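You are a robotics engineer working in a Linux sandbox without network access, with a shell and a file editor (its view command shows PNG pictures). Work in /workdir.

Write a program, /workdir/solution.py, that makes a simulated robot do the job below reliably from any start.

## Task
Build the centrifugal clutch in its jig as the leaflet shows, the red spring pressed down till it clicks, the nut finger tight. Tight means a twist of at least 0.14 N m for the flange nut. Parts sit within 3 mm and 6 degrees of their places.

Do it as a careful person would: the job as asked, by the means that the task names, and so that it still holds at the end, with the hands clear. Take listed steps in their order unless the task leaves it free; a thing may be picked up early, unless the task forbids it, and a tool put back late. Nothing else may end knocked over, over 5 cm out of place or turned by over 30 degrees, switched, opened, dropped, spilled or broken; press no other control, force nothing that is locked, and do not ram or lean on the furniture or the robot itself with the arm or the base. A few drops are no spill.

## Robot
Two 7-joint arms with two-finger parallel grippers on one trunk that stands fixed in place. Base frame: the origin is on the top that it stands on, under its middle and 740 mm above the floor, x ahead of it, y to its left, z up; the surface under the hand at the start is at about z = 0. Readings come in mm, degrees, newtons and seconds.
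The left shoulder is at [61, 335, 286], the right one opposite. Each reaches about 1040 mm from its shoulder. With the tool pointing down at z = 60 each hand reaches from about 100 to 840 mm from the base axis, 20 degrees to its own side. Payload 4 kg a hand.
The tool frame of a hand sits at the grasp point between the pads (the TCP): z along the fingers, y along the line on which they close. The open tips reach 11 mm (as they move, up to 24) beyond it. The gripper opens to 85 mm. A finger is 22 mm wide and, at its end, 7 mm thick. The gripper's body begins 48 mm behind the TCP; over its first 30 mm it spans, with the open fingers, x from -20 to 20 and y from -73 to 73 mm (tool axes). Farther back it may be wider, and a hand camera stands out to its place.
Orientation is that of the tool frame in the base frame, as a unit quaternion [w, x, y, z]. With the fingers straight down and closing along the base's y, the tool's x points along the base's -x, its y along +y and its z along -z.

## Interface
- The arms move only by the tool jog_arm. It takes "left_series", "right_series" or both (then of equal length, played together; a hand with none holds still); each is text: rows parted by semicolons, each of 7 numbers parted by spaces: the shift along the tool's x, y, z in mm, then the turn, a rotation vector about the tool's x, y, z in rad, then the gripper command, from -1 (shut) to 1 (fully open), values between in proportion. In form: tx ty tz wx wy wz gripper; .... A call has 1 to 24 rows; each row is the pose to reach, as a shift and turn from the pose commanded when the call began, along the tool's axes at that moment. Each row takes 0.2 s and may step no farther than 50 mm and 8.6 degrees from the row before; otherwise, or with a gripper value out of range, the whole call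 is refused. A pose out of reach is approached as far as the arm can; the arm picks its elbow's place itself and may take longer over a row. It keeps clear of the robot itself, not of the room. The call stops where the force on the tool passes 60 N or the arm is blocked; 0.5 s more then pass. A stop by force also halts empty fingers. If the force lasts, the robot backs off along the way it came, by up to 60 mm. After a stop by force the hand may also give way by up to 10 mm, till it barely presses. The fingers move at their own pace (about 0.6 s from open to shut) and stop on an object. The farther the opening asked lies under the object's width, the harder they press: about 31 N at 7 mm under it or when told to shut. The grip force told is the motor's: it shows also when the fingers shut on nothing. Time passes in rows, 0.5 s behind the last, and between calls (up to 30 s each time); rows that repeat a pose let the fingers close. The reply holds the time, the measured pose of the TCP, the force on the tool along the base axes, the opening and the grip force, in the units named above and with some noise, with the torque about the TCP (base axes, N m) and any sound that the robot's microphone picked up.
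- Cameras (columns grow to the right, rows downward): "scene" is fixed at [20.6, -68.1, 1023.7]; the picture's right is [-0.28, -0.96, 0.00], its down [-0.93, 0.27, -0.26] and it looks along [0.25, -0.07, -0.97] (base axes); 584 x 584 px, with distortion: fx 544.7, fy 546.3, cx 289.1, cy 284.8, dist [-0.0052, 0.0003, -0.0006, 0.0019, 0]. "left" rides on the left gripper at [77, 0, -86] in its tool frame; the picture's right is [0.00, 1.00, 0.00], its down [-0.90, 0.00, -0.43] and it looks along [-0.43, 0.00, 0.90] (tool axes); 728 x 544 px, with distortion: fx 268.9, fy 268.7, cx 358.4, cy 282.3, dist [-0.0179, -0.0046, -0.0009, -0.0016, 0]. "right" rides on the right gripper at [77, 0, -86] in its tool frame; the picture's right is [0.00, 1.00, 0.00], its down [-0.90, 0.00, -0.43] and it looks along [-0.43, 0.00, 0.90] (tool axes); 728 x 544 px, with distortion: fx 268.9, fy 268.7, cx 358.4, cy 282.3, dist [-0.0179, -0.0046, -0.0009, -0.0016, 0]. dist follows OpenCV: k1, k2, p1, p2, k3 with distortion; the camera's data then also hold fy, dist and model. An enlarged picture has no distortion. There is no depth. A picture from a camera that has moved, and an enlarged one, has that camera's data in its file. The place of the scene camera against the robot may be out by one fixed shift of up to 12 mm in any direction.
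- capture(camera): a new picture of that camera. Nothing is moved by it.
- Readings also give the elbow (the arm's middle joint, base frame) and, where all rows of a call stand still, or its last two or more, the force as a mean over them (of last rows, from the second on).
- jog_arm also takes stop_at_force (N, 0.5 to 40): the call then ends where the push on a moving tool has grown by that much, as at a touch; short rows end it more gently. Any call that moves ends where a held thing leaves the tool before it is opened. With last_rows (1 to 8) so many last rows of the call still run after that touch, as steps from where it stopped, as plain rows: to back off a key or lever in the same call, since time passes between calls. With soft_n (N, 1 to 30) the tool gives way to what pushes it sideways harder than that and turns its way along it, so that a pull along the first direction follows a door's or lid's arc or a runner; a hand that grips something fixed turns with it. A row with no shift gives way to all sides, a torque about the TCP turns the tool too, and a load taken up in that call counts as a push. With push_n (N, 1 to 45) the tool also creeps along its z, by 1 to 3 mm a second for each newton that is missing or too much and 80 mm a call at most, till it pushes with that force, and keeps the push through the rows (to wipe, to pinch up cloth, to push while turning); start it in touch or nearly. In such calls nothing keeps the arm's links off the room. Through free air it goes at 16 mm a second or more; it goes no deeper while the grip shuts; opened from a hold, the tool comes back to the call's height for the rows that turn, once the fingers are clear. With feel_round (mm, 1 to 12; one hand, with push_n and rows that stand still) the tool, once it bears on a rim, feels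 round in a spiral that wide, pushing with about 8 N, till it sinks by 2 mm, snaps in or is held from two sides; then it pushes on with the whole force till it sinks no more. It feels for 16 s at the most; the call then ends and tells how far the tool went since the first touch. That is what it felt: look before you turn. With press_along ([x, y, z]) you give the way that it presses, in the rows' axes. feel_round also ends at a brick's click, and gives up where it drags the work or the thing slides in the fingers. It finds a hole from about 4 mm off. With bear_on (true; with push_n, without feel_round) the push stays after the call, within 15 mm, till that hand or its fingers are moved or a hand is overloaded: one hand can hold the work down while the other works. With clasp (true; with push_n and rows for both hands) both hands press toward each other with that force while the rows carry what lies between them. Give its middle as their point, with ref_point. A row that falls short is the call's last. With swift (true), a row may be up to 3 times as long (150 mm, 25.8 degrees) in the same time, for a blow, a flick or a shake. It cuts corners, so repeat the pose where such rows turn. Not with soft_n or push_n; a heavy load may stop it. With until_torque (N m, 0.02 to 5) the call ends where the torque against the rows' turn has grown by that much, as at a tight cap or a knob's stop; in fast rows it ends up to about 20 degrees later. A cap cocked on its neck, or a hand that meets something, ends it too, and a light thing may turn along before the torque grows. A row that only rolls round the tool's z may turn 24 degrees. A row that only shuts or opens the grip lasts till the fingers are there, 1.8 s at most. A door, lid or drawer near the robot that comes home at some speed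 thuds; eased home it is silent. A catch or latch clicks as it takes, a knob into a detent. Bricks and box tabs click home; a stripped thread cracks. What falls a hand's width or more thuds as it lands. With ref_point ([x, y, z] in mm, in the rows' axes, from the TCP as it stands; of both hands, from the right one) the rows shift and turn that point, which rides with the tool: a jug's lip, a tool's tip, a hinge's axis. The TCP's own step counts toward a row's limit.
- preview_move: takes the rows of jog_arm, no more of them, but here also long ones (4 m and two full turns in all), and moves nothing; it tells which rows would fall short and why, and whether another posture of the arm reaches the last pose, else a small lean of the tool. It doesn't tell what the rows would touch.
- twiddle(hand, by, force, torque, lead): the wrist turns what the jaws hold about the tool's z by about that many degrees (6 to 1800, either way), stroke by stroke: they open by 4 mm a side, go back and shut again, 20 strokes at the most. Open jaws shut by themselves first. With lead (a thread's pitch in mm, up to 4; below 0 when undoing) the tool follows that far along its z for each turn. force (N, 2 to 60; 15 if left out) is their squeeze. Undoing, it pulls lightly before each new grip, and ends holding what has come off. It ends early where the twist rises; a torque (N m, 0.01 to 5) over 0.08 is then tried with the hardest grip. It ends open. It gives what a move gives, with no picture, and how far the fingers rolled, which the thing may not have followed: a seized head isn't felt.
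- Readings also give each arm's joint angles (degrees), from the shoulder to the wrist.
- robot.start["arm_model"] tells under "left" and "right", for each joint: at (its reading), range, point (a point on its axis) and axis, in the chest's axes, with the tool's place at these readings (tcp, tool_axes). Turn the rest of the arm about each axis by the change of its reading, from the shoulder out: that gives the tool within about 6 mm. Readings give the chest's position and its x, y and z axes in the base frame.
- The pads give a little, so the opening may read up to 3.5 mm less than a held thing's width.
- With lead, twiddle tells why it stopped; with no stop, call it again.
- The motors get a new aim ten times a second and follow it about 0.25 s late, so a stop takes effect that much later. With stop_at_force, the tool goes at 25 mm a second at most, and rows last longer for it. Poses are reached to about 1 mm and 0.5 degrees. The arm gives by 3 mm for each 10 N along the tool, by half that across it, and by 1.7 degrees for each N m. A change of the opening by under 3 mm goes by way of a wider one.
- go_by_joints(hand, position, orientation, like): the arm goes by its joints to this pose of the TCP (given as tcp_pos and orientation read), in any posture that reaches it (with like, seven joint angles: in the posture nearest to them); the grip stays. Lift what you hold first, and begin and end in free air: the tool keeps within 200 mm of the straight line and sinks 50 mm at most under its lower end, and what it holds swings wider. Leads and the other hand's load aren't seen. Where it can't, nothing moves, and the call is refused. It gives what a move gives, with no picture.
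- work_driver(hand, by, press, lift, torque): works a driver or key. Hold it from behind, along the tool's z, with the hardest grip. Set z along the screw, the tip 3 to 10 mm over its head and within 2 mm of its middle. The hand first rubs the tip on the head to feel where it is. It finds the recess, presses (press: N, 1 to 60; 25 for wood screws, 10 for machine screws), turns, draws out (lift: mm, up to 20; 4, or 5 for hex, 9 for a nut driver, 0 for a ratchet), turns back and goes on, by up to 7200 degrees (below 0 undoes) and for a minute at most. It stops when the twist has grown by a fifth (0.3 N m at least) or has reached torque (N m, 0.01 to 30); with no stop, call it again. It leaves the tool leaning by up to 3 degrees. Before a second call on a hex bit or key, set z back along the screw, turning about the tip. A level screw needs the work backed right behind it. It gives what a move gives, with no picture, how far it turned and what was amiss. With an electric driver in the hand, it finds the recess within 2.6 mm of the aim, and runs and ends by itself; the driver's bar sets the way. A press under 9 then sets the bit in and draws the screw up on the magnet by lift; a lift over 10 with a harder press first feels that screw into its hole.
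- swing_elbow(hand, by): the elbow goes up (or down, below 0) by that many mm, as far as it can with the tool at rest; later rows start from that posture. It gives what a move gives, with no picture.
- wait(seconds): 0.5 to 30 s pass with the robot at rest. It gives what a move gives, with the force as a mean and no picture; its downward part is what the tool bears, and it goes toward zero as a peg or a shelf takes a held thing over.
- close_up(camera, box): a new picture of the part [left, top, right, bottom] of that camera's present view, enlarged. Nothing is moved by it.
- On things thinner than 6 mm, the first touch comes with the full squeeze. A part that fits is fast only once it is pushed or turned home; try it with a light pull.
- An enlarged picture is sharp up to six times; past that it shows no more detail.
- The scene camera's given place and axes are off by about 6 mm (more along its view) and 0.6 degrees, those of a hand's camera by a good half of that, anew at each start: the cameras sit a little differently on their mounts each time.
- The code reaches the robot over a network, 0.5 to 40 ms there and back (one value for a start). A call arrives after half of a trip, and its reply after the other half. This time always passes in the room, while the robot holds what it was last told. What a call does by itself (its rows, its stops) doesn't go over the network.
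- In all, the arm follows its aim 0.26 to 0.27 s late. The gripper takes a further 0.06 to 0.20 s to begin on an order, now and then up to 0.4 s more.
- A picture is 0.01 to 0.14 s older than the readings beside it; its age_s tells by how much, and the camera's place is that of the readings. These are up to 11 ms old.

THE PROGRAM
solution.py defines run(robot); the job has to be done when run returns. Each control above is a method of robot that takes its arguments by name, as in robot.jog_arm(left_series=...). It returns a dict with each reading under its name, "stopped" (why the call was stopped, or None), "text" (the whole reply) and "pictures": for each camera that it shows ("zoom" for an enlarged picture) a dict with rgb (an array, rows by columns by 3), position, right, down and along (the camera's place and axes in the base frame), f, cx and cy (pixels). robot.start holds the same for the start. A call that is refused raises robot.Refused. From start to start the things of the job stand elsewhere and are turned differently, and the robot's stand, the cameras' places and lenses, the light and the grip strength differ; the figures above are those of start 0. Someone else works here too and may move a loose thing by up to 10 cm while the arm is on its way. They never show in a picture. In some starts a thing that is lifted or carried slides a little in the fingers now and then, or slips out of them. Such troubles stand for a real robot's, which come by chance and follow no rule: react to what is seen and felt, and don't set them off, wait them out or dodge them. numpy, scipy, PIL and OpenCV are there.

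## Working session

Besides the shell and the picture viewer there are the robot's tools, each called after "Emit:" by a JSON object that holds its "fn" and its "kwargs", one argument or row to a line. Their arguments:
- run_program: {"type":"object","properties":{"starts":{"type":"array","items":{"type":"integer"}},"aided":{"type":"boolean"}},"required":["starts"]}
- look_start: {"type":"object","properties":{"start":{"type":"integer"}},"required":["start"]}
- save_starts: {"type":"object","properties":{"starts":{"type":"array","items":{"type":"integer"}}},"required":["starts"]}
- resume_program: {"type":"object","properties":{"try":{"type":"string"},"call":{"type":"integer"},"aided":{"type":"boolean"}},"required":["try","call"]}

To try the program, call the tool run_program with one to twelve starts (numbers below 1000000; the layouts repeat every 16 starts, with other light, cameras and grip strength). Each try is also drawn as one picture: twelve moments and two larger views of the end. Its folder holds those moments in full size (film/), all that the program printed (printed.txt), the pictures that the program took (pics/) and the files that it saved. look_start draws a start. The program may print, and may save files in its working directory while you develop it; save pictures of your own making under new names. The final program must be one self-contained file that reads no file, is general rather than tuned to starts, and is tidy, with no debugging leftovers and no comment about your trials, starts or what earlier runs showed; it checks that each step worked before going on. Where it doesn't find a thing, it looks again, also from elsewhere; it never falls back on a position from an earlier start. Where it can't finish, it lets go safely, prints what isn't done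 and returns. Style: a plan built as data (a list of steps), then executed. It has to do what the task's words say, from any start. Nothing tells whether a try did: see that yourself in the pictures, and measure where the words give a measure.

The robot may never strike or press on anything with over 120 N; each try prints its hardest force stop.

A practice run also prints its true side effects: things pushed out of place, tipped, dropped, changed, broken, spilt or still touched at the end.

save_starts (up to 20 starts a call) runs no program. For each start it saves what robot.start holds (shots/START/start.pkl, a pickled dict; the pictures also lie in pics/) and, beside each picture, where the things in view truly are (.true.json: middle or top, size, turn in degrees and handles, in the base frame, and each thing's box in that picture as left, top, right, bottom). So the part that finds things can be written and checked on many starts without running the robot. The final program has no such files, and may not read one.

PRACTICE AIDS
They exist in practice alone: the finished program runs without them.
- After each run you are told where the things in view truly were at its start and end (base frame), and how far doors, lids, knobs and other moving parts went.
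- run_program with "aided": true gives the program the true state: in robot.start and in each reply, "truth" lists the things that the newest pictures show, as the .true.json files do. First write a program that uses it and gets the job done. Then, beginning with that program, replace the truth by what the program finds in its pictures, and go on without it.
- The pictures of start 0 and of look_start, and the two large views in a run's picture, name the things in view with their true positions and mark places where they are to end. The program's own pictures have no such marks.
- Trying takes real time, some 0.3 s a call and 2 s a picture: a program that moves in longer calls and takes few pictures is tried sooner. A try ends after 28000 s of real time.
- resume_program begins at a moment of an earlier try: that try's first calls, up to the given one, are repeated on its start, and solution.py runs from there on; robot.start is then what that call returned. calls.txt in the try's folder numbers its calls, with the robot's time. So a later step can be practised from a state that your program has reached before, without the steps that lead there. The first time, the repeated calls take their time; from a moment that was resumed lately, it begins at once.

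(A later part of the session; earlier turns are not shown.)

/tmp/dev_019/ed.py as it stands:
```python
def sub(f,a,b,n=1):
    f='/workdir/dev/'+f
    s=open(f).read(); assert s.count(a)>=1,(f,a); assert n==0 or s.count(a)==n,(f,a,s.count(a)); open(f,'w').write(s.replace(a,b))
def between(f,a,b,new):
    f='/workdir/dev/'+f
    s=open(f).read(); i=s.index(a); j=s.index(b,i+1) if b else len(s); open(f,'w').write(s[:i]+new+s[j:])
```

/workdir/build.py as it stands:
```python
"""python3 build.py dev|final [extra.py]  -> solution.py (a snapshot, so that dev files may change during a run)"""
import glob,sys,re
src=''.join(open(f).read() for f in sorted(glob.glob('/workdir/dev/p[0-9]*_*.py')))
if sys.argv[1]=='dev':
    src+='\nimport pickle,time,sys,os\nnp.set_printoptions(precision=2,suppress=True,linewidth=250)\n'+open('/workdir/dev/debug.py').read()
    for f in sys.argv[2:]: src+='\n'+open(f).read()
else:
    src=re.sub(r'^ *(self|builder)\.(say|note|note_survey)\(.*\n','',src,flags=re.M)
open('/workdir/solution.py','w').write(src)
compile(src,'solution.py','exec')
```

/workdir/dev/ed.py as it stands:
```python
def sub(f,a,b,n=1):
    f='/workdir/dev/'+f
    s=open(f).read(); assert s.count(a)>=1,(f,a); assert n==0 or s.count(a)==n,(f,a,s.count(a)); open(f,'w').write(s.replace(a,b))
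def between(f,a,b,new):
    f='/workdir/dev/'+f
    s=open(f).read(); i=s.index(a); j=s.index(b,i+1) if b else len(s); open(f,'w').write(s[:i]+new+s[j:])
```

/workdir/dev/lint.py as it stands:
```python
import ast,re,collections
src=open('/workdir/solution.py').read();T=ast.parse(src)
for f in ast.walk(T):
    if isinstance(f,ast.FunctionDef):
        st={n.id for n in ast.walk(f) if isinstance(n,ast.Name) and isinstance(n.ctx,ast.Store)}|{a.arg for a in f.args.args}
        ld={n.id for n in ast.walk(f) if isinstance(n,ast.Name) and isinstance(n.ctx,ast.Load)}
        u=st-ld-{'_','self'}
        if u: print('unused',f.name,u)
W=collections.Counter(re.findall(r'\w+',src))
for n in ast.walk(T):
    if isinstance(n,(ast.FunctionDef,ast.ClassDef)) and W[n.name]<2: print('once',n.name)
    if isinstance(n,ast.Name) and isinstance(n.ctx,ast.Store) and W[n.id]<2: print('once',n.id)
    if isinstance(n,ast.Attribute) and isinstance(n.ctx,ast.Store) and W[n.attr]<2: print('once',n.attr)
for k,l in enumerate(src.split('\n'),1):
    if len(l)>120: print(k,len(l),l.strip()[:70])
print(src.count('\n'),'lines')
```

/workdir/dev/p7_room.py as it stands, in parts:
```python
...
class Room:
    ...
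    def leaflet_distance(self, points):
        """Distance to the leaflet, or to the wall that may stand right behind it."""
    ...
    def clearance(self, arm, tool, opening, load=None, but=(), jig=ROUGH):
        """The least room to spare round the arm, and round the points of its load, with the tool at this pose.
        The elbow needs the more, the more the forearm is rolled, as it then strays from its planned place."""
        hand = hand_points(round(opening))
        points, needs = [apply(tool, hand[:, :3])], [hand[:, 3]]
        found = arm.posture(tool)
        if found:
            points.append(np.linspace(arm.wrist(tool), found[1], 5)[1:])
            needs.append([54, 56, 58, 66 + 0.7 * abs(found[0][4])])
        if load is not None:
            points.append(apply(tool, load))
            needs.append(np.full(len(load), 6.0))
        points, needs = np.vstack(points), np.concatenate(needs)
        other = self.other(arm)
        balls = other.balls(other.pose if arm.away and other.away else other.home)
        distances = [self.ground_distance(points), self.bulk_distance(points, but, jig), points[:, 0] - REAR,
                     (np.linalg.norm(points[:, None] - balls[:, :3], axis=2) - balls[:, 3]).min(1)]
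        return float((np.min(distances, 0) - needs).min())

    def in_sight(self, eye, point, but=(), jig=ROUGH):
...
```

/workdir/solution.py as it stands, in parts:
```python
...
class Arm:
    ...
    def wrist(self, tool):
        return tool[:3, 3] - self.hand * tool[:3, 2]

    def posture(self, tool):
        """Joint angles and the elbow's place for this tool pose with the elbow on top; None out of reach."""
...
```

```bash
cd /workdir; python3 - <<'E'
exec(open('/workdir/dev/ed.py').read())
sub('p7_room.py','''        The elbow needs the more, the more the forearm is rolled, as it then strays from its planned place."""
''','''        An elbow strays from its planned place when the forearm is rolled, and then needs more room to the wall."""
''')
sub('p7_room.py','''        found = arm.posture(tool)
        if found:
            points.append(np.linspace(arm.wrist(tool), found[1], 5)[1:])
            needs.append([54, 56, 58, 66 + 0.7 * abs(found[0][4])])
''','''        elbow_room = np.inf
        if found := arm.posture(tool):
            angles, elbow = found
            points.append(np.linspace(arm.wrist(tool), elbow, 5)[1:])
            needs.append(np.linspace(54, 60, 4))
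            elbow_room = self.leaflet_distance(elbow) - 66 - 0.7 * abs(angles[4])
''')
sub('p7_room.py','''        return float((np.min(distances, 0) - needs).min())
''','''        return float(min((np.min(distances, 0) - needs).min(), elbow_room))
''')
E
python3 build.py final; python3 dev/lint.py; wc -l solution.py; sed -n 95,620p solution.py
```

```text
2148 lines
2148 solution.py

# ---------------------------------------------------------------- shapes

def arc(radius, start=0.0, end=360.0, at=(0, 0)):
    whole = abs(end - start) == 360
    count = max(3, int(abs(end - start) / 6))
    return polar(radius, np.linspace(start, end, count, endpoint=not whole)) + at


def rectangle(x0, x1, y0, y1):
    return np.array([[x0, y0], [x1, y0], [x1, y1], [x0, y1]], float)


class Shape:
    """A solid made of prisms along z. It knows its edges, and what it hides from a camera."""

    def __init__(self, spacing=1.0, cell=0.5):
        self.spacing, self.cell = spacing, cell
        self.points, self.tangents = np.zeros((0, 3)), np.zeros((0, 3))
        self.walls, self.prisms, self.hoops = [], [], []
        self.grid = None

    def prism(self, outline, z0, z1, holes=(), bevel=0.0, foot=True, drawn=True, hollow=False):
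        """Adds a prism with a counter-clockwise outline. A hollow one has only edges, one not drawn only bulk."""
        if not hollow:
            self.prisms.append((outline, holes, z0, z1))
        for loop in [outline, *(hole[::-1] for hole in holes)] if drawn else []:
            along = unit(np.roll(loop, -1, 0) - loop)
            before = np.roll(along, 1, 0)
            outward = np.c_[along[:, 1], -along[:, 0]]
            cosine = (along * before).sum(1)
            inward = -(outward + np.roll(outward, 1, 0)) / (1 + cosine[:, None])
            self.walls.append((loop, outward, cosine < 0.8, z0, z1 - bevel))
            self.rim(loop, z1 - bevel)
            if bevel:
                self.rim(loop + bevel * inward, z1)
            if foot:
                self.rim(loop, z0)
        return self

    def cylinder(self, radius, z0, z1, at=(0, 0), bore=0.0, **options):
        return self.prism(arc(radius, at=at), z0, z1, [arc(bore, at=at)] if bore else [], **options)

    def hoop(self, radius, thickness):
        self.hoops.append((radius, thickness / 2))
        return self.cylinder(radius + thickness / 3, thickness / 6, thickness * 5 / 6,
                             bore=radius - thickness / 3, drawn=False)

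    def rim(self, loop, z):
        closed = np.vstack([loop, loop[:1]])
        run = np.r_[0, np.cumsum(np.linalg.norm(np.diff(closed, axis=0), axis=1))]
        count = max(8, int(run[-1] / self.spacing))
        marks = (np.arange(count) + 0.5) * run[-1] / count
        points = np.c_[np.interp(marks, run, closed[:, 0]), np.interp(marks, run, closed[:, 1]), np.full(count, z)]
        along = unit(np.diff(closed, axis=0))[np.searchsorted(run, marks) - 1]
        self.points = np.vstack([self.points, points])
        self.tangents = np.vstack([self.tangents, np.c_[along, np.zeros(count)]])

    def build(self):
        """Fills the grid of cells that tells inside from outside."""
        self.corners = np.vstack([np.c_[outline, np.full(len(outline), z)]
                                  for outline, _, *heights in self.prisms for z in heights])
        self.low, self.high = self.corners.min(0) - 1, self.corners.max(0) + 1
        self.middle = (self.low + self.high) / 2
        self.radius = float(np.linalg.norm(self.corners - self.middle, axis=1).max())
        size = np.ceil((self.high - self.low) / self.cell).astype(int) + 1
        self.grid = np.zeros(size, bool)
        for outline, holes, z0, z1 in self.prisms:
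            layer = np.zeros(size[:2], np.uint8)
            for loop, value in [(outline, 1), *((hole, 0) for hole in holes)]:
                cells = np.round((loop - self.low[:2]) / self.cell * 16).astype(np.int32)
                cv2.fillPoly(layer, [cells[:, ::-1].copy()], value, shift=4)
            layer = cv2.erode(layer, np.ones((3, 3), np.uint8))
            first, last = np.round((np.array([z0, z1]) - self.low[2]) / self.cell).astype(int)
            self.grid[:, :, first + 1:last] |= layer[:, :, None] > 0
        inward = np.cross(Z, self.tangents)
        (below, above), (out_below, out_above) = ([self.contains(self.points + side * inward + up * Z)
                                                   for up in (-1.2, 1.2)] for side in (1.0, -1.0))
        flush = below & above & (out_below == out_above)
        self.points, self.tangents = self.points[~flush], self.tangents[~flush]
        return self

    def inner_points(self):
        return np.argwhere(self.grid[::6, ::6, ::3]) * (6, 6, 3) * self.cell + self.low

    def contains(self, points):
        cells = np.round((points - self.low) / self.cell).astype(int)
        cells = np.clip(cells, 0, np.array(self.grid.shape) - 1)
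        return self.grid[cells[..., 0], cells[..., 1], cells[..., 2]]

    def hides(self, points, eye):
        """Which of the points this solid hides from the eye (all in the solid's own frame)."""
        rays = unit(eye - points)
        with np.errstate(divide="ignore", invalid="ignore"):
            a, b = (self.low - points) / rays, (self.high - points) / rays
        enter = np.maximum(np.nanmax(np.minimum(a, b), 1), 0.3)
        leave = np.nanmin(np.maximum(a, b), 1)
        hidden = np.zeros(len(points), bool)
        hit = leave > enter
        if hit.any():
            steps = enter[hit, None] + np.arange(0, (leave - enter)[hit].max(), 1.6 * self.cell)
            hidden[hit] = self.contains(points[hit, None] + rays[hit, None] * steps[..., None]).any(1)
        return hidden

    def edges(self, eye):
        """Points and directions of the edges and outlines that an eye sees."""
        points, tangents = [self.points], [self.tangents]
        for loop, outward, sharp, z0, z1 in self.walls:
            facing = ((eye[:2] - loop) * outward).sum(1) > 0
            heights = np.arange(z0 + self.spacing / 2, z1, self.spacing)
            for corner in loop[sharp | (facing != np.roll(facing, 1))]:
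                points.append(np.c_[np.tile(corner, (len(heights), 1)), heights])
                tangents.append(np.tile(Z, (len(heights), 1)))
        for radius, half in self.hoops:
            angles = np.arange(0, 360, np.degrees(self.spacing / radius))
            core = np.c_[polar(radius, angles), np.full(len(angles), half)]
            along = np.c_[polar(1, angles + 90), np.zeros(len(angles))]
            across = half * unit(np.cross(along, eye - core))
            points += [core + across, core - across]
            tangents += [along, along]
        points, tangents = np.vstack(points), np.vstack(tangents)
        end_on = np.abs((unit(eye - points) * tangents).sum(1)) > 0.96
        seen = ~self.hides(points, eye) & ~end_on
        return points[seen], tangents[seen]


# ---------------------------------------------------------------- the kit

BOARD_SIZE, BOARD_TOP = np.array([640.0, 300.0]), 14.0
LEAFLET_WIDTH, LEAFLET_HEIGHT, LEAFLET_LEAN, WALL_BEHIND = 420.0, 265.0, 134.0, 212.0
PIN_CIRCLE, SHORT_PIN_ANGLE = 28.0, 62.0
PLATE_TOP, SHORT_PIN_TOP, HUB_TOP, TALL_PIN_TOP, SHOULDER, SHAFT_TOP = 39.2, 47.2, 55.2, 62.2, 82.5, 96.3
THREAD_PITCH, NUT_TORQUE = 1.25, 0.22
THIRDS = (0, 120, 240)


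def sector(inner, outer, start, end):
    return np.vstack([arc(outer, start, end), arc(inner, end, start)])


def back_plate_shape():
    shape = Shape(1.2).cylinder(35.5, PLATE_TOP - 2.5, PLATE_TOP, bevel=0.4)
    shape.cylinder(11, PLATE_TOP, HUB_TOP, bevel=0.75).cylinder(6, HUB_TOP, SHOULDER, bevel=0.6)
    shape.cylinder(4.9, SHOULDER, SHAFT_TOP, bevel=0.7, foot=False)
    for angle in THIRDS:
        shape.cylinder(3, PLATE_TOP, TALL_PIN_TOP, at=polar(PIN_CIRCLE, angle), bevel=1.15)
        shape.cylinder(2.5, PLATE_TOP, SHORT_PIN_TOP, at=polar(PIN_CIRCLE, angle + SHORT_PIN_ANGLE), bevel=1.15)
    return shape.build()


def shoe_shape():
    holes = [arc(3.4, at=polar(27.9, 0)), arc(3.15, at=polar(27.8, 62.3))]
    shape = Shape().prism(sector(12.9, 34, -14, 96.8), 0, 10.1, holes)
    return shape.prism(sector(34, 36.3, 14.4, 96.8), 0.2, 10.1).prism(sector(12.9, 16.9, -14, 96.8), 10.1, 16.1).build()


def cover_shape():
    outline = np.vstack([arc(6.7, angle - 60, angle + 60, polar(PIN_CIRCLE, angle)) for angle in THIRDS])
    return Shape().prism(outline, 0, 2.4, [arc(6.5), *(arc(3.6, at=polar(PIN_CIRCLE, a)) for a in THIRDS)]).build()


def drum_shape():
    holes = [arc(9), *(arc(4.2, at=polar(28, angle)) for angle in range(0, 360, 60))]
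    teeth = np.vstack([polar(np.array([16.7, 20.4, 20.4, 16.7]), angle + np.array([-9, -2, 2, 9]))
                       for angle in range(15, 360, 30)])
    shape = Shape(1.5).cylinder(40.3, 0, 25, bore=37.3, drawn=False).cylinder(40.3, 0, 27.3, hollow=True)
    shape.prism(arc(39.5), 25, 28, holes, foot=False).cylinder(14.1, 28, 43.4, bore=9, foot=False)
    return shape.prism(teeth, 35.7, 39.3, [arc(14.1)]).build()


def nut_shape():
    shape = Shape(0.7).cylinder(11, 0, 1.5, bore=5.1)
    return shape.prism(polar(9.8, np.arange(0, 360, 60)), 1.5, 11.8, [arc(5.1)], bevel=0.6).build()


def ring_shape(radius, bore, height, bevel):
    return Shape(0.7).cylinder(radius, 0, height, bore=bore, bevel=bevel).build()


@dataclass
class Pinch:
    """A way to hold a part: the point between the pads, the heading of the closing line, the width there,
    how far the tips reach past the point, and how far the pads sit to the side of it."""
    point: tuple
    heading: float
    width: float
    depth: float
    aside: float = 0.0
    for_fitting: bool = True


@dataclass(eq=False)
class Part:
    """A kind of part. `colour` is in colour logs against the board; `period` is the turn that leaves it the same
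    (0: any); `two_faced`: it fits either way up; `rests`: the angles, about its hinge, at which it can lie;
    `leans`: the slants of the hand with which it can be fitted."""
    name: str
    shape: Shape
    colour: tuple
    period: float
    two_faced: bool
    pinches: list
    rests: tuple = (0,)
    leans: tuple = (0,)

    @property
    def height(self):
        return 2 * self.shape.middle[2]

    @property
    def thin(self):
        return self.height < 3

    @property
    def hinge(self):
        return np.r_[polar(1, self.pinches[0].heading), 0]

    @property
    def safe_tilt(self):
        """Let go at less than this tilt, it falls upright."""
        return heading((self.height, self.pinches[0].width)) - 20


def all_round(step, start, *pinch, **options):
    return [Pinch(pinch[0], angle, *pinch[1:], **options) for angle in range(start, 360, step)]


BOARD = Shape(8, 2).prism(rectangle(-1, 1, -1, 1) * BOARD_SIZE / 2, 0, BOARD_TOP, foot=False).build()
BACK_PLATE = back_plate_shape()
STEEL, BLACKENED = (0.2, 0.13, 0.02), (-0.65, 0.14, 0.04)
RED, BRONZE, BRASS = (-0.45, 0.9, -0.04), (-0.8, 0.46, -0.39), (-0.25, 0.23, -0.5)
SHOE = Part("shoe", shoe_shape(), STEEL, 360, False,
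            [Pinch((14.35, 13.9, 8), 130.2, 57.9, 3, -3), Pinch((14.35, 13.9, 8), 310.2, 57.9, 3, 3),
             *(Pinch((16.35, 14.4, 7), angle, 29, 4, for_fitting=False) for angle in (41.4, 221.4))], (0, 90, -90, 165))
SPRING = Part("spring", Shape().hoop(20.7, 5).build(), RED, 0, True, all_round(15, 0, (0, 0, 2.5), 46.4, 2, 3))
COVER = Part("cover", cover_shape(), BLACKENED, 120, True,
             [Pinch((*polar(7, a), 1.2), a + flip, 55, 5) for a in THIRDS for flip in (0, 180)])
SLANTS = (0, 12, -12)
SPACER = Part("spacer", ring_shape(12, 6.35, 7.9, 0.4), STEEL, 0, True,
              all_round(15, 0, (0, 0, 4), 24, 2.5), (0, 90), SLANTS)
BUSH = Part("bush", ring_shape(8.55, 6.25, 18, 0.6), BRONZE, 0, True,
            all_round(15, 0, (0, 0, 9), 17, 5), (0, 90), SLANTS)
DRUM = Part("drum", drum_shape(), BLACKENED, 60, False,
            all_round(15, 0, (0, 0, 37.5), 38.5, 6) + all_round(15, 0, (0, 0, 16), 80.6, 8, for_fitting=False),
            (0, 90, 150, 180), SLANTS)
WASHER = Part("washer", ring_shape(13, 5.2, 2.4, 0.3), STEEL, 0, True,
              all_round(15, 0, (0, 0, 1.2), 26, 5), (0, 90), SLANTS)
NUT = Part("nut", nut_shape(), BRASS, 60, False,
           all_round(30, 0, (0, 0, 0.8), 22, 4, for_fitting=False) + all_round(60, 30, (0, 0, 7.5), 17, 4),
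           (0, 102, 180))
PARTS = (SHOE, SPRING, COVER, SPACER, BUSH, DRUM, WASHER, NUT)


# ---------------------------------------------------------------- pictures

class View:
    """A picture with the pose of its camera; `screens` are (shape, pose) pairs that may hide things in it."""

    def __init__(self, picture):
        self.rgb = np.ascontiguousarray(picture["rgb"])
        axes = np.c_[picture["right"], picture["down"], picture["along"]]
        self.told = pose(picture["position"], Rotation.from_matrix(axes).as_matrix())
        self.pose, self.tool = self.told, None
        self.focal = np.array([picture["f"], picture.get("fy", picture["f"])])
        self.centre = np.array([picture["cx"], picture["cy"]])
        self.bend = picture.get("dist", (0, 0))[:2]
        self.size = np.array(self.rgb.shape[1::-1])
        self.screens = []
        self.tones = {}

    @property
    def eye(self):
        return self.pose[:3, 3]

    def project(self, points):
        local = apply(inverse(self.pose), points)
        flat = local[..., :2] / np.maximum(local[..., 2:], 1.0)
        square = np.minimum((flat ** 2).sum(-1, keepdims=True), 4.0)
        return flat * (1 + self.bend[0] * square + self.bend[1] * square ** 2) * self.focal + self.centre

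    def shows(self, pixels, margin=2):
        return ((pixels > margin) & (pixels < self.size - 1 - margin)).all(-1)

    def ray(self, pixels):
        flat = (np.asarray(pixels, float) - self.centre) / self.focal
        flat /= 1 + self.bend[0] * (flat ** 2).sum(-1, keepdims=True)
        return unit(np.concatenate([flat, np.ones_like(flat[..., :1])], -1)) @ self.pose[:3, :3].T

    def at_height(self, pixels, z):
        rays = self.ray(pixels)
        return self.eye + rays * (z - self.eye[2]) / np.minimum(rays[..., 2:], -0.02)

    def scale(self, point):
        """Pixels per mm at a point."""
        return self.focal[0] / max((point - self.eye) @ self.pose[:3, 2], 1.0)

    def tone(self, blur):
        """Log brightness and two log colour ratios; the latter are stressed, as shadows leave them alone."""
        blur = max(0.8, round(blur * 2) / 2)
        if blur not in self.tones:
            r, g, b = cv2.split(np.log(cv2.GaussianBlur(self.rgb.astype(np.float32), (0, 0), blur) + 25))
            self.tones[blur] = cv2.merge([(r + g + b) / 3, 2.0 * (r - g), 1.2 * ((r + g) / 2 - b)])
        return self.tones[blur]

    def sample(self, image, pixels):
        pixels = pixels.astype(np.float32)
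        return cv2.remap(image, pixels[..., 0], pixels[..., 1], cv2.INTER_LINEAR, borderMode=cv2.BORDER_REPLICATE)

    def outline(self, shape, where):
        """The shape's visible edges: points in its own frame, their pixels, and the normals in the picture."""
        points, tangents = shape.edges(apply(inverse(where), self.eye))
        world = apply(where, points)
        pixels = self.project(world)
        seen = self.shows(pixels)
        for screen, place in self.screens:
            back = inverse(place)
            seen &= ~screen.hides(apply(back, world), apply(back, self.eye))
        along = unit(self.project(apply(where, points + 0.1 * tangents)) - pixels)
        return points[seen], pixels[seen], np.c_[along[:, 1], -along[:, 0]][seen]

    def match(self, shape, where, spread):
        """For each edge point of the shape, the edges that the picture has within a few spreads (mm) of it."""
        points, pixels, normals = self.outline(shape, where)
        if len(points) < 5:
            return None
        scale = self.scale(apply(where, shape.middle))
        spread = max(spread * scale, 0.7)
        step = max(0.5, spread / 4)
        offsets = np.arange(-14, 15) * step
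        tone = self.tone(max(step, 0.12 * scale))
        line = pixels[:, None] + normals[:, None] * offsets[:, None]
        aside = np.c_[-normals[:, 1], normals[:, 0]][:, None] * max(1.0, 0.4 * scale, step)
        left, middle, right = (self.sample(tone, line + k * aside) for k in (-1, 0, 1))
        profile = (left + middle + right) / 3
        width = max(step, 0.12 * scale, 0.8)
        across = np.linalg.norm(profile[:, 2:] - profile[:, :-2], axis=2) / (2 * step)
        along = np.linalg.norm(right - left, axis=2)[:, 1:-1] / (2 * norm(aside[0]))
        a, b, c = across[:, :-2], across[:, 1:-1], across[:, 2:]
        contrast = 2.5 * width * np.maximum(b - 1.5 * along[:, 1:-1], 0)
        strength = contrast ** 2 / (contrast ** 2 + 0.12 ** 2) * ((b > a) & (b >= c))
        found = offsets[2:-2] + step * np.clip((a - c) / (2 * (a + c - 2 * b) - 1e-9), -0.5, 0.5)
        return Match(self, points, pixels, normals, found, strength, spread, scale)


@dataclass
class Match:
    view: View
    points: np.ndarray
    pixels: np.ndarray
    normals: np.ndarray
    found: np.ndarray
    strength: np.ndarray
    spread: float
    scale: float

    def moved(self, where):
        """How far each point lies along its normal from where it was looked for."""
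        return ((self.view.project(apply(where, self.points)) - self.pixels) * self.normals).sum(1)

    def pull(self, moved):
        """Each point's way to the edges near it, and how much it counts."""
        gap = self.found - moved[:, None]
        weight = self.strength * np.exp(-0.5 * (gap / self.spread) ** 2)
        total = weight.sum(1)
        return (weight * gap).sum(1) / (total + 1e-9), total / (total + 0.3)

    def support(self):
        """For each point, from 0 to 1, how well an edge of the picture bears it out."""
        return (np.sqrt(self.strength) * np.exp(-0.5 * (self.found / self.spread) ** 2)).max(1)


def settle(values, limits, spreads, matches_at, moved_at):
    """Moves parameters till model edges lie on picture edges; `limits` are their expected sizes."""
    values, limits = np.array(values, float), np.array(limits, float)
    for spread in spreads:
        matches = matches_at(values, spread)
        if not matches:
            break
        moved = moved_at(values, matches)
        nudges = np.eye(len(values)) * np.minimum(limits, 1.0) * 0.01
        slopes = [(np.concatenate(moved_at(values + nudge, matches)) - np.concatenate(moved)) / nudge.max()
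                  for nudge in nudges]
        slope = np.array(slopes).T
        cuts = np.cumsum([len(m) for m in moved])[:-1]
        noise = np.concatenate([np.full(len(m.points), 3 * m.spread) for m in matches])
        change = np.zeros(len(values))
        for _ in range(6):
            now = np.split(np.concatenate(moved) + slope @ change, cuts)
            gap, weight = (np.concatenate(k) for k in zip(*(m.pull(n) for m, n in zip(matches, now))))
            weighted = slope.T * weight / noise ** 2
            change += np.linalg.solve(weighted @ slope + np.diag(limits ** -2.0),
                                      weighted @ gap - (values + change) / limits ** 2)
        values += change
    return values


COARSE, FINE = (2.0, 1.4, 1.0, 0.7), (0.7, 0.5, 0.35, 0.25, 0.18, 0.18)


def fit(shape, where, views, spreads=FINE, shifts=(10, 10, 10), turns=(20, 20, 20), axes=None):
    """Refines a pose in the views. Shifts and turns say how far it may be off, along `axes` or the base's."""
    frame = pose(apply(where, shape.middle), axes)
    local = inverse(frame) @ where

    def placed(values):
        return frame @ twist(values) @ local

    def matches_at(values, spread):
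        return [m for m in (view.match(shape, placed(values), spread) for view in views) if m]

    def moved_at(values, matches):
        return [m.moved(placed(values)) for m in matches]

    limits = np.maximum(np.r_[shifts, np.radians(turns)], 1e-5)
    return placed(settle(np.zeros(6), limits, spreads, matches_at, moved_at))


def agreement(shape, where, views, spread=0.3):
    """From 0 to 1, how much of the shape's outline the pictures show at this pose."""
    matches = [view.match(shape, where, spread) for view in views]
    return float(np.mean([m.support().mean() if m else 0.0 for m in matches]))


# ---------------------------------------------------------------- finding things

def colour_logs(rgb):
    """Log brightness, log red over green, and log blue over green."""
    r, g, b = np.moveaxis(np.log(np.asarray(rgb, np.float32) + 8), -1, 0)
    return np.stack([(r + g + b) / 3, r - g, b - g], -1)


def is_green(view, logs):
    """Which colour logs of a picture are the board's green. Its mean colour stands for the camera's cast."""
    bright, red, blue = np.moveaxis(logs - colour_logs(view.rgb[::4, ::4]).mean((0, 1)), -1, 0)
    return (red + blue < -0.06) & (red < -0.08) & (bright > -0.8)


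def plan_view(view, frame, low, high, cell, z):
    """The picture's colour logs on a grid in a level frame, and where the picture has them."""
    grid = np.stack(np.meshgrid(*(np.arange(a, b, cell) for a, b in zip(low, high)), indexing="ij"), -1)
    world = apply(frame, np.dstack([grid, np.full(grid.shape[:2], z)]))
    pixels = view.project(world)
    seen = view.shows(pixels) & ((world - view.eye) @ view.pose[:3, 2] > 50)
    if view.tool is not None:
        local = apply(inverse(view.pose), world)
        seen &= local[..., 1] < 0.15 * local[..., 2]
    smooth = cv2.GaussianBlur(view.rgb, (0, 0), max(0.6, 0.5 * cell * view.scale(world.mean((0, 1)))))
    return grid, colour_logs(view.sample(smooth, pixels)), seen


def patches(mask, least=1):
    """The connected patches of a mask, the largest first."""
    count, labels, stats, _ = cv2.connectedComponentsWithStats(mask.astype(np.uint8))
    return [labels == k for k in sorted(range(1, count), key=lambda k: -stats[k, 4]) if stats[k, 4] >= least]


def disc(size):
    return cv2.getStructuringElement(cv2.MORPH_ELLIPSE, (size, size))


def opened(mask, size):
    return cv2.morphologyEx(mask.astype(np.uint8), cv2.MORPH_OPEN, disc(size)) > 0


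def closed(mask, size):
    return cv2.morphologyEx(mask.astype(np.uint8), cv2.MORPH_CLOSE, disc(size)) > 0


def find_board(views):
    """The green board's pose, its y toward the white leaflet; None if too little of it shows."""
    plans = [plan_view(view, np.eye(4), (0, -700), (1000, 700), 4, BOARD_TOP) for view in views]
    grid = plans[0][0]
    green = np.any([opened(is_green(view, logs) & seen, 7) for view, (_, logs, seen) in zip(views, plans)], 0)
    if green.sum() * 16 < 0.35 * BOARD_SIZE.prod():
        return None
    best = (-np.inf, None)
    evidence = np.where(green, 1.0, np.where(np.any([seen for *_, seen in plans], 0), -0.3, 0.0)).astype(np.float32)
    for yaw in np.arange(0, 180, 2.0):
        stencil = np.zeros((181, 181), np.float32)
        corners = apply(turn(Z, yaw), np.c_[rectangle(-1, 1, -1, 1) * BOARD_SIZE / 2, np.zeros(4)])[:, :2] / 4 + 90
        cv2.fillPoly(stencil, [np.round(corners[:, ::-1]).astype(np.int32)], 1.0)
        score = cv2.filter2D(evidence, -1, stencil, borderType=cv2.BORDER_CONSTANT)
        if score.max() > best[0]:
            best = (score.max(), shift(*grid[np.unravel_index(score.argmax(), score.shape)]) @ turn(Z, yaw))
    sides = (best[1], best[1] @ turn(Z, 180))
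    return max(sides, key=lambda board: sum(paper_beside(view, board)[1].sum() for view in views))


def board_colour(view, board):
    """The board's colour logs in this picture; they give the picture's brightness and colour cast."""
    _, logs, seen = plan_view(view, board, -BOARD_SIZE / 2, BOARD_SIZE / 2, 4, BOARD_TOP)
    if seen.sum() < 60:
        return None
    return np.median(logs[seen & (logs[..., 1] < np.percentile(logs[seen, 1], 25) + 0.05)], 0)


def paper_beside(view, board):
    """A grid along the board's far side, and where it shows paper."""
    grid, logs, seen = plan_view(view, board, (-450, BOARD_SIZE[1] / 2 + 6), (450, BOARD_SIZE[1] / 2 + 100), 1, 0)
    tone = board_colour(view, board)
    if tone is None:
        return grid, np.zeros_like(seen)
    bright, red, blue = np.moveaxis(logs - tone, -1, 0)
    return grid, seen & (bright > 0.25) & (blue > -0.08) & (red < 0.24)


def find_leaflet(views, board):
    """The pose of the middle of the leaflet's foot, or None if the pictures don't show the whole foot."""
    grids, papers = zip(*(paper_beside(view, board) for view in views))
    grid, paper = grids[0], np.any(papers, 0)
    strips = cv2.morphologyEx(paper.astype(np.uint8), cv2.MORPH_OPEN, np.ones((41, 1), np.uint8)) > 0
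    columns = strips.any(1)
    if columns.sum() < 0.7 * LEAFLET_WIDTH:
        return None
    along, foot = grid[columns, 0, 0], grid[0, strips[columns].argmax(1), 1]
    line = (0, np.median(foot))
    for band in (9, 4, 2):
        near = np.abs(foot - np.polyval(line, along)) < band
        line = np.polyfit(along[near], foot[near], 1)
    if abs(np.ptp(along[near]) - LEAFLET_WIDTH) > 25:
        return None
    middle = (along[near].min() + along[near].max()) / 2
    return board @ shift(middle, np.polyval(line, middle) - 2) @ turn(Z, heading((1, line[0])))


def find_back_plate(view, board):
```

```bash
cd /workdir; cp solution.py final_candidate_1.py; md5sum solution.py; grep -n "say(\|note(\|pickle\|open(\|traceback\|truth" solution.py
```

```text
2c2e43f0282da086aa33948ca3524e60  solution.py
```

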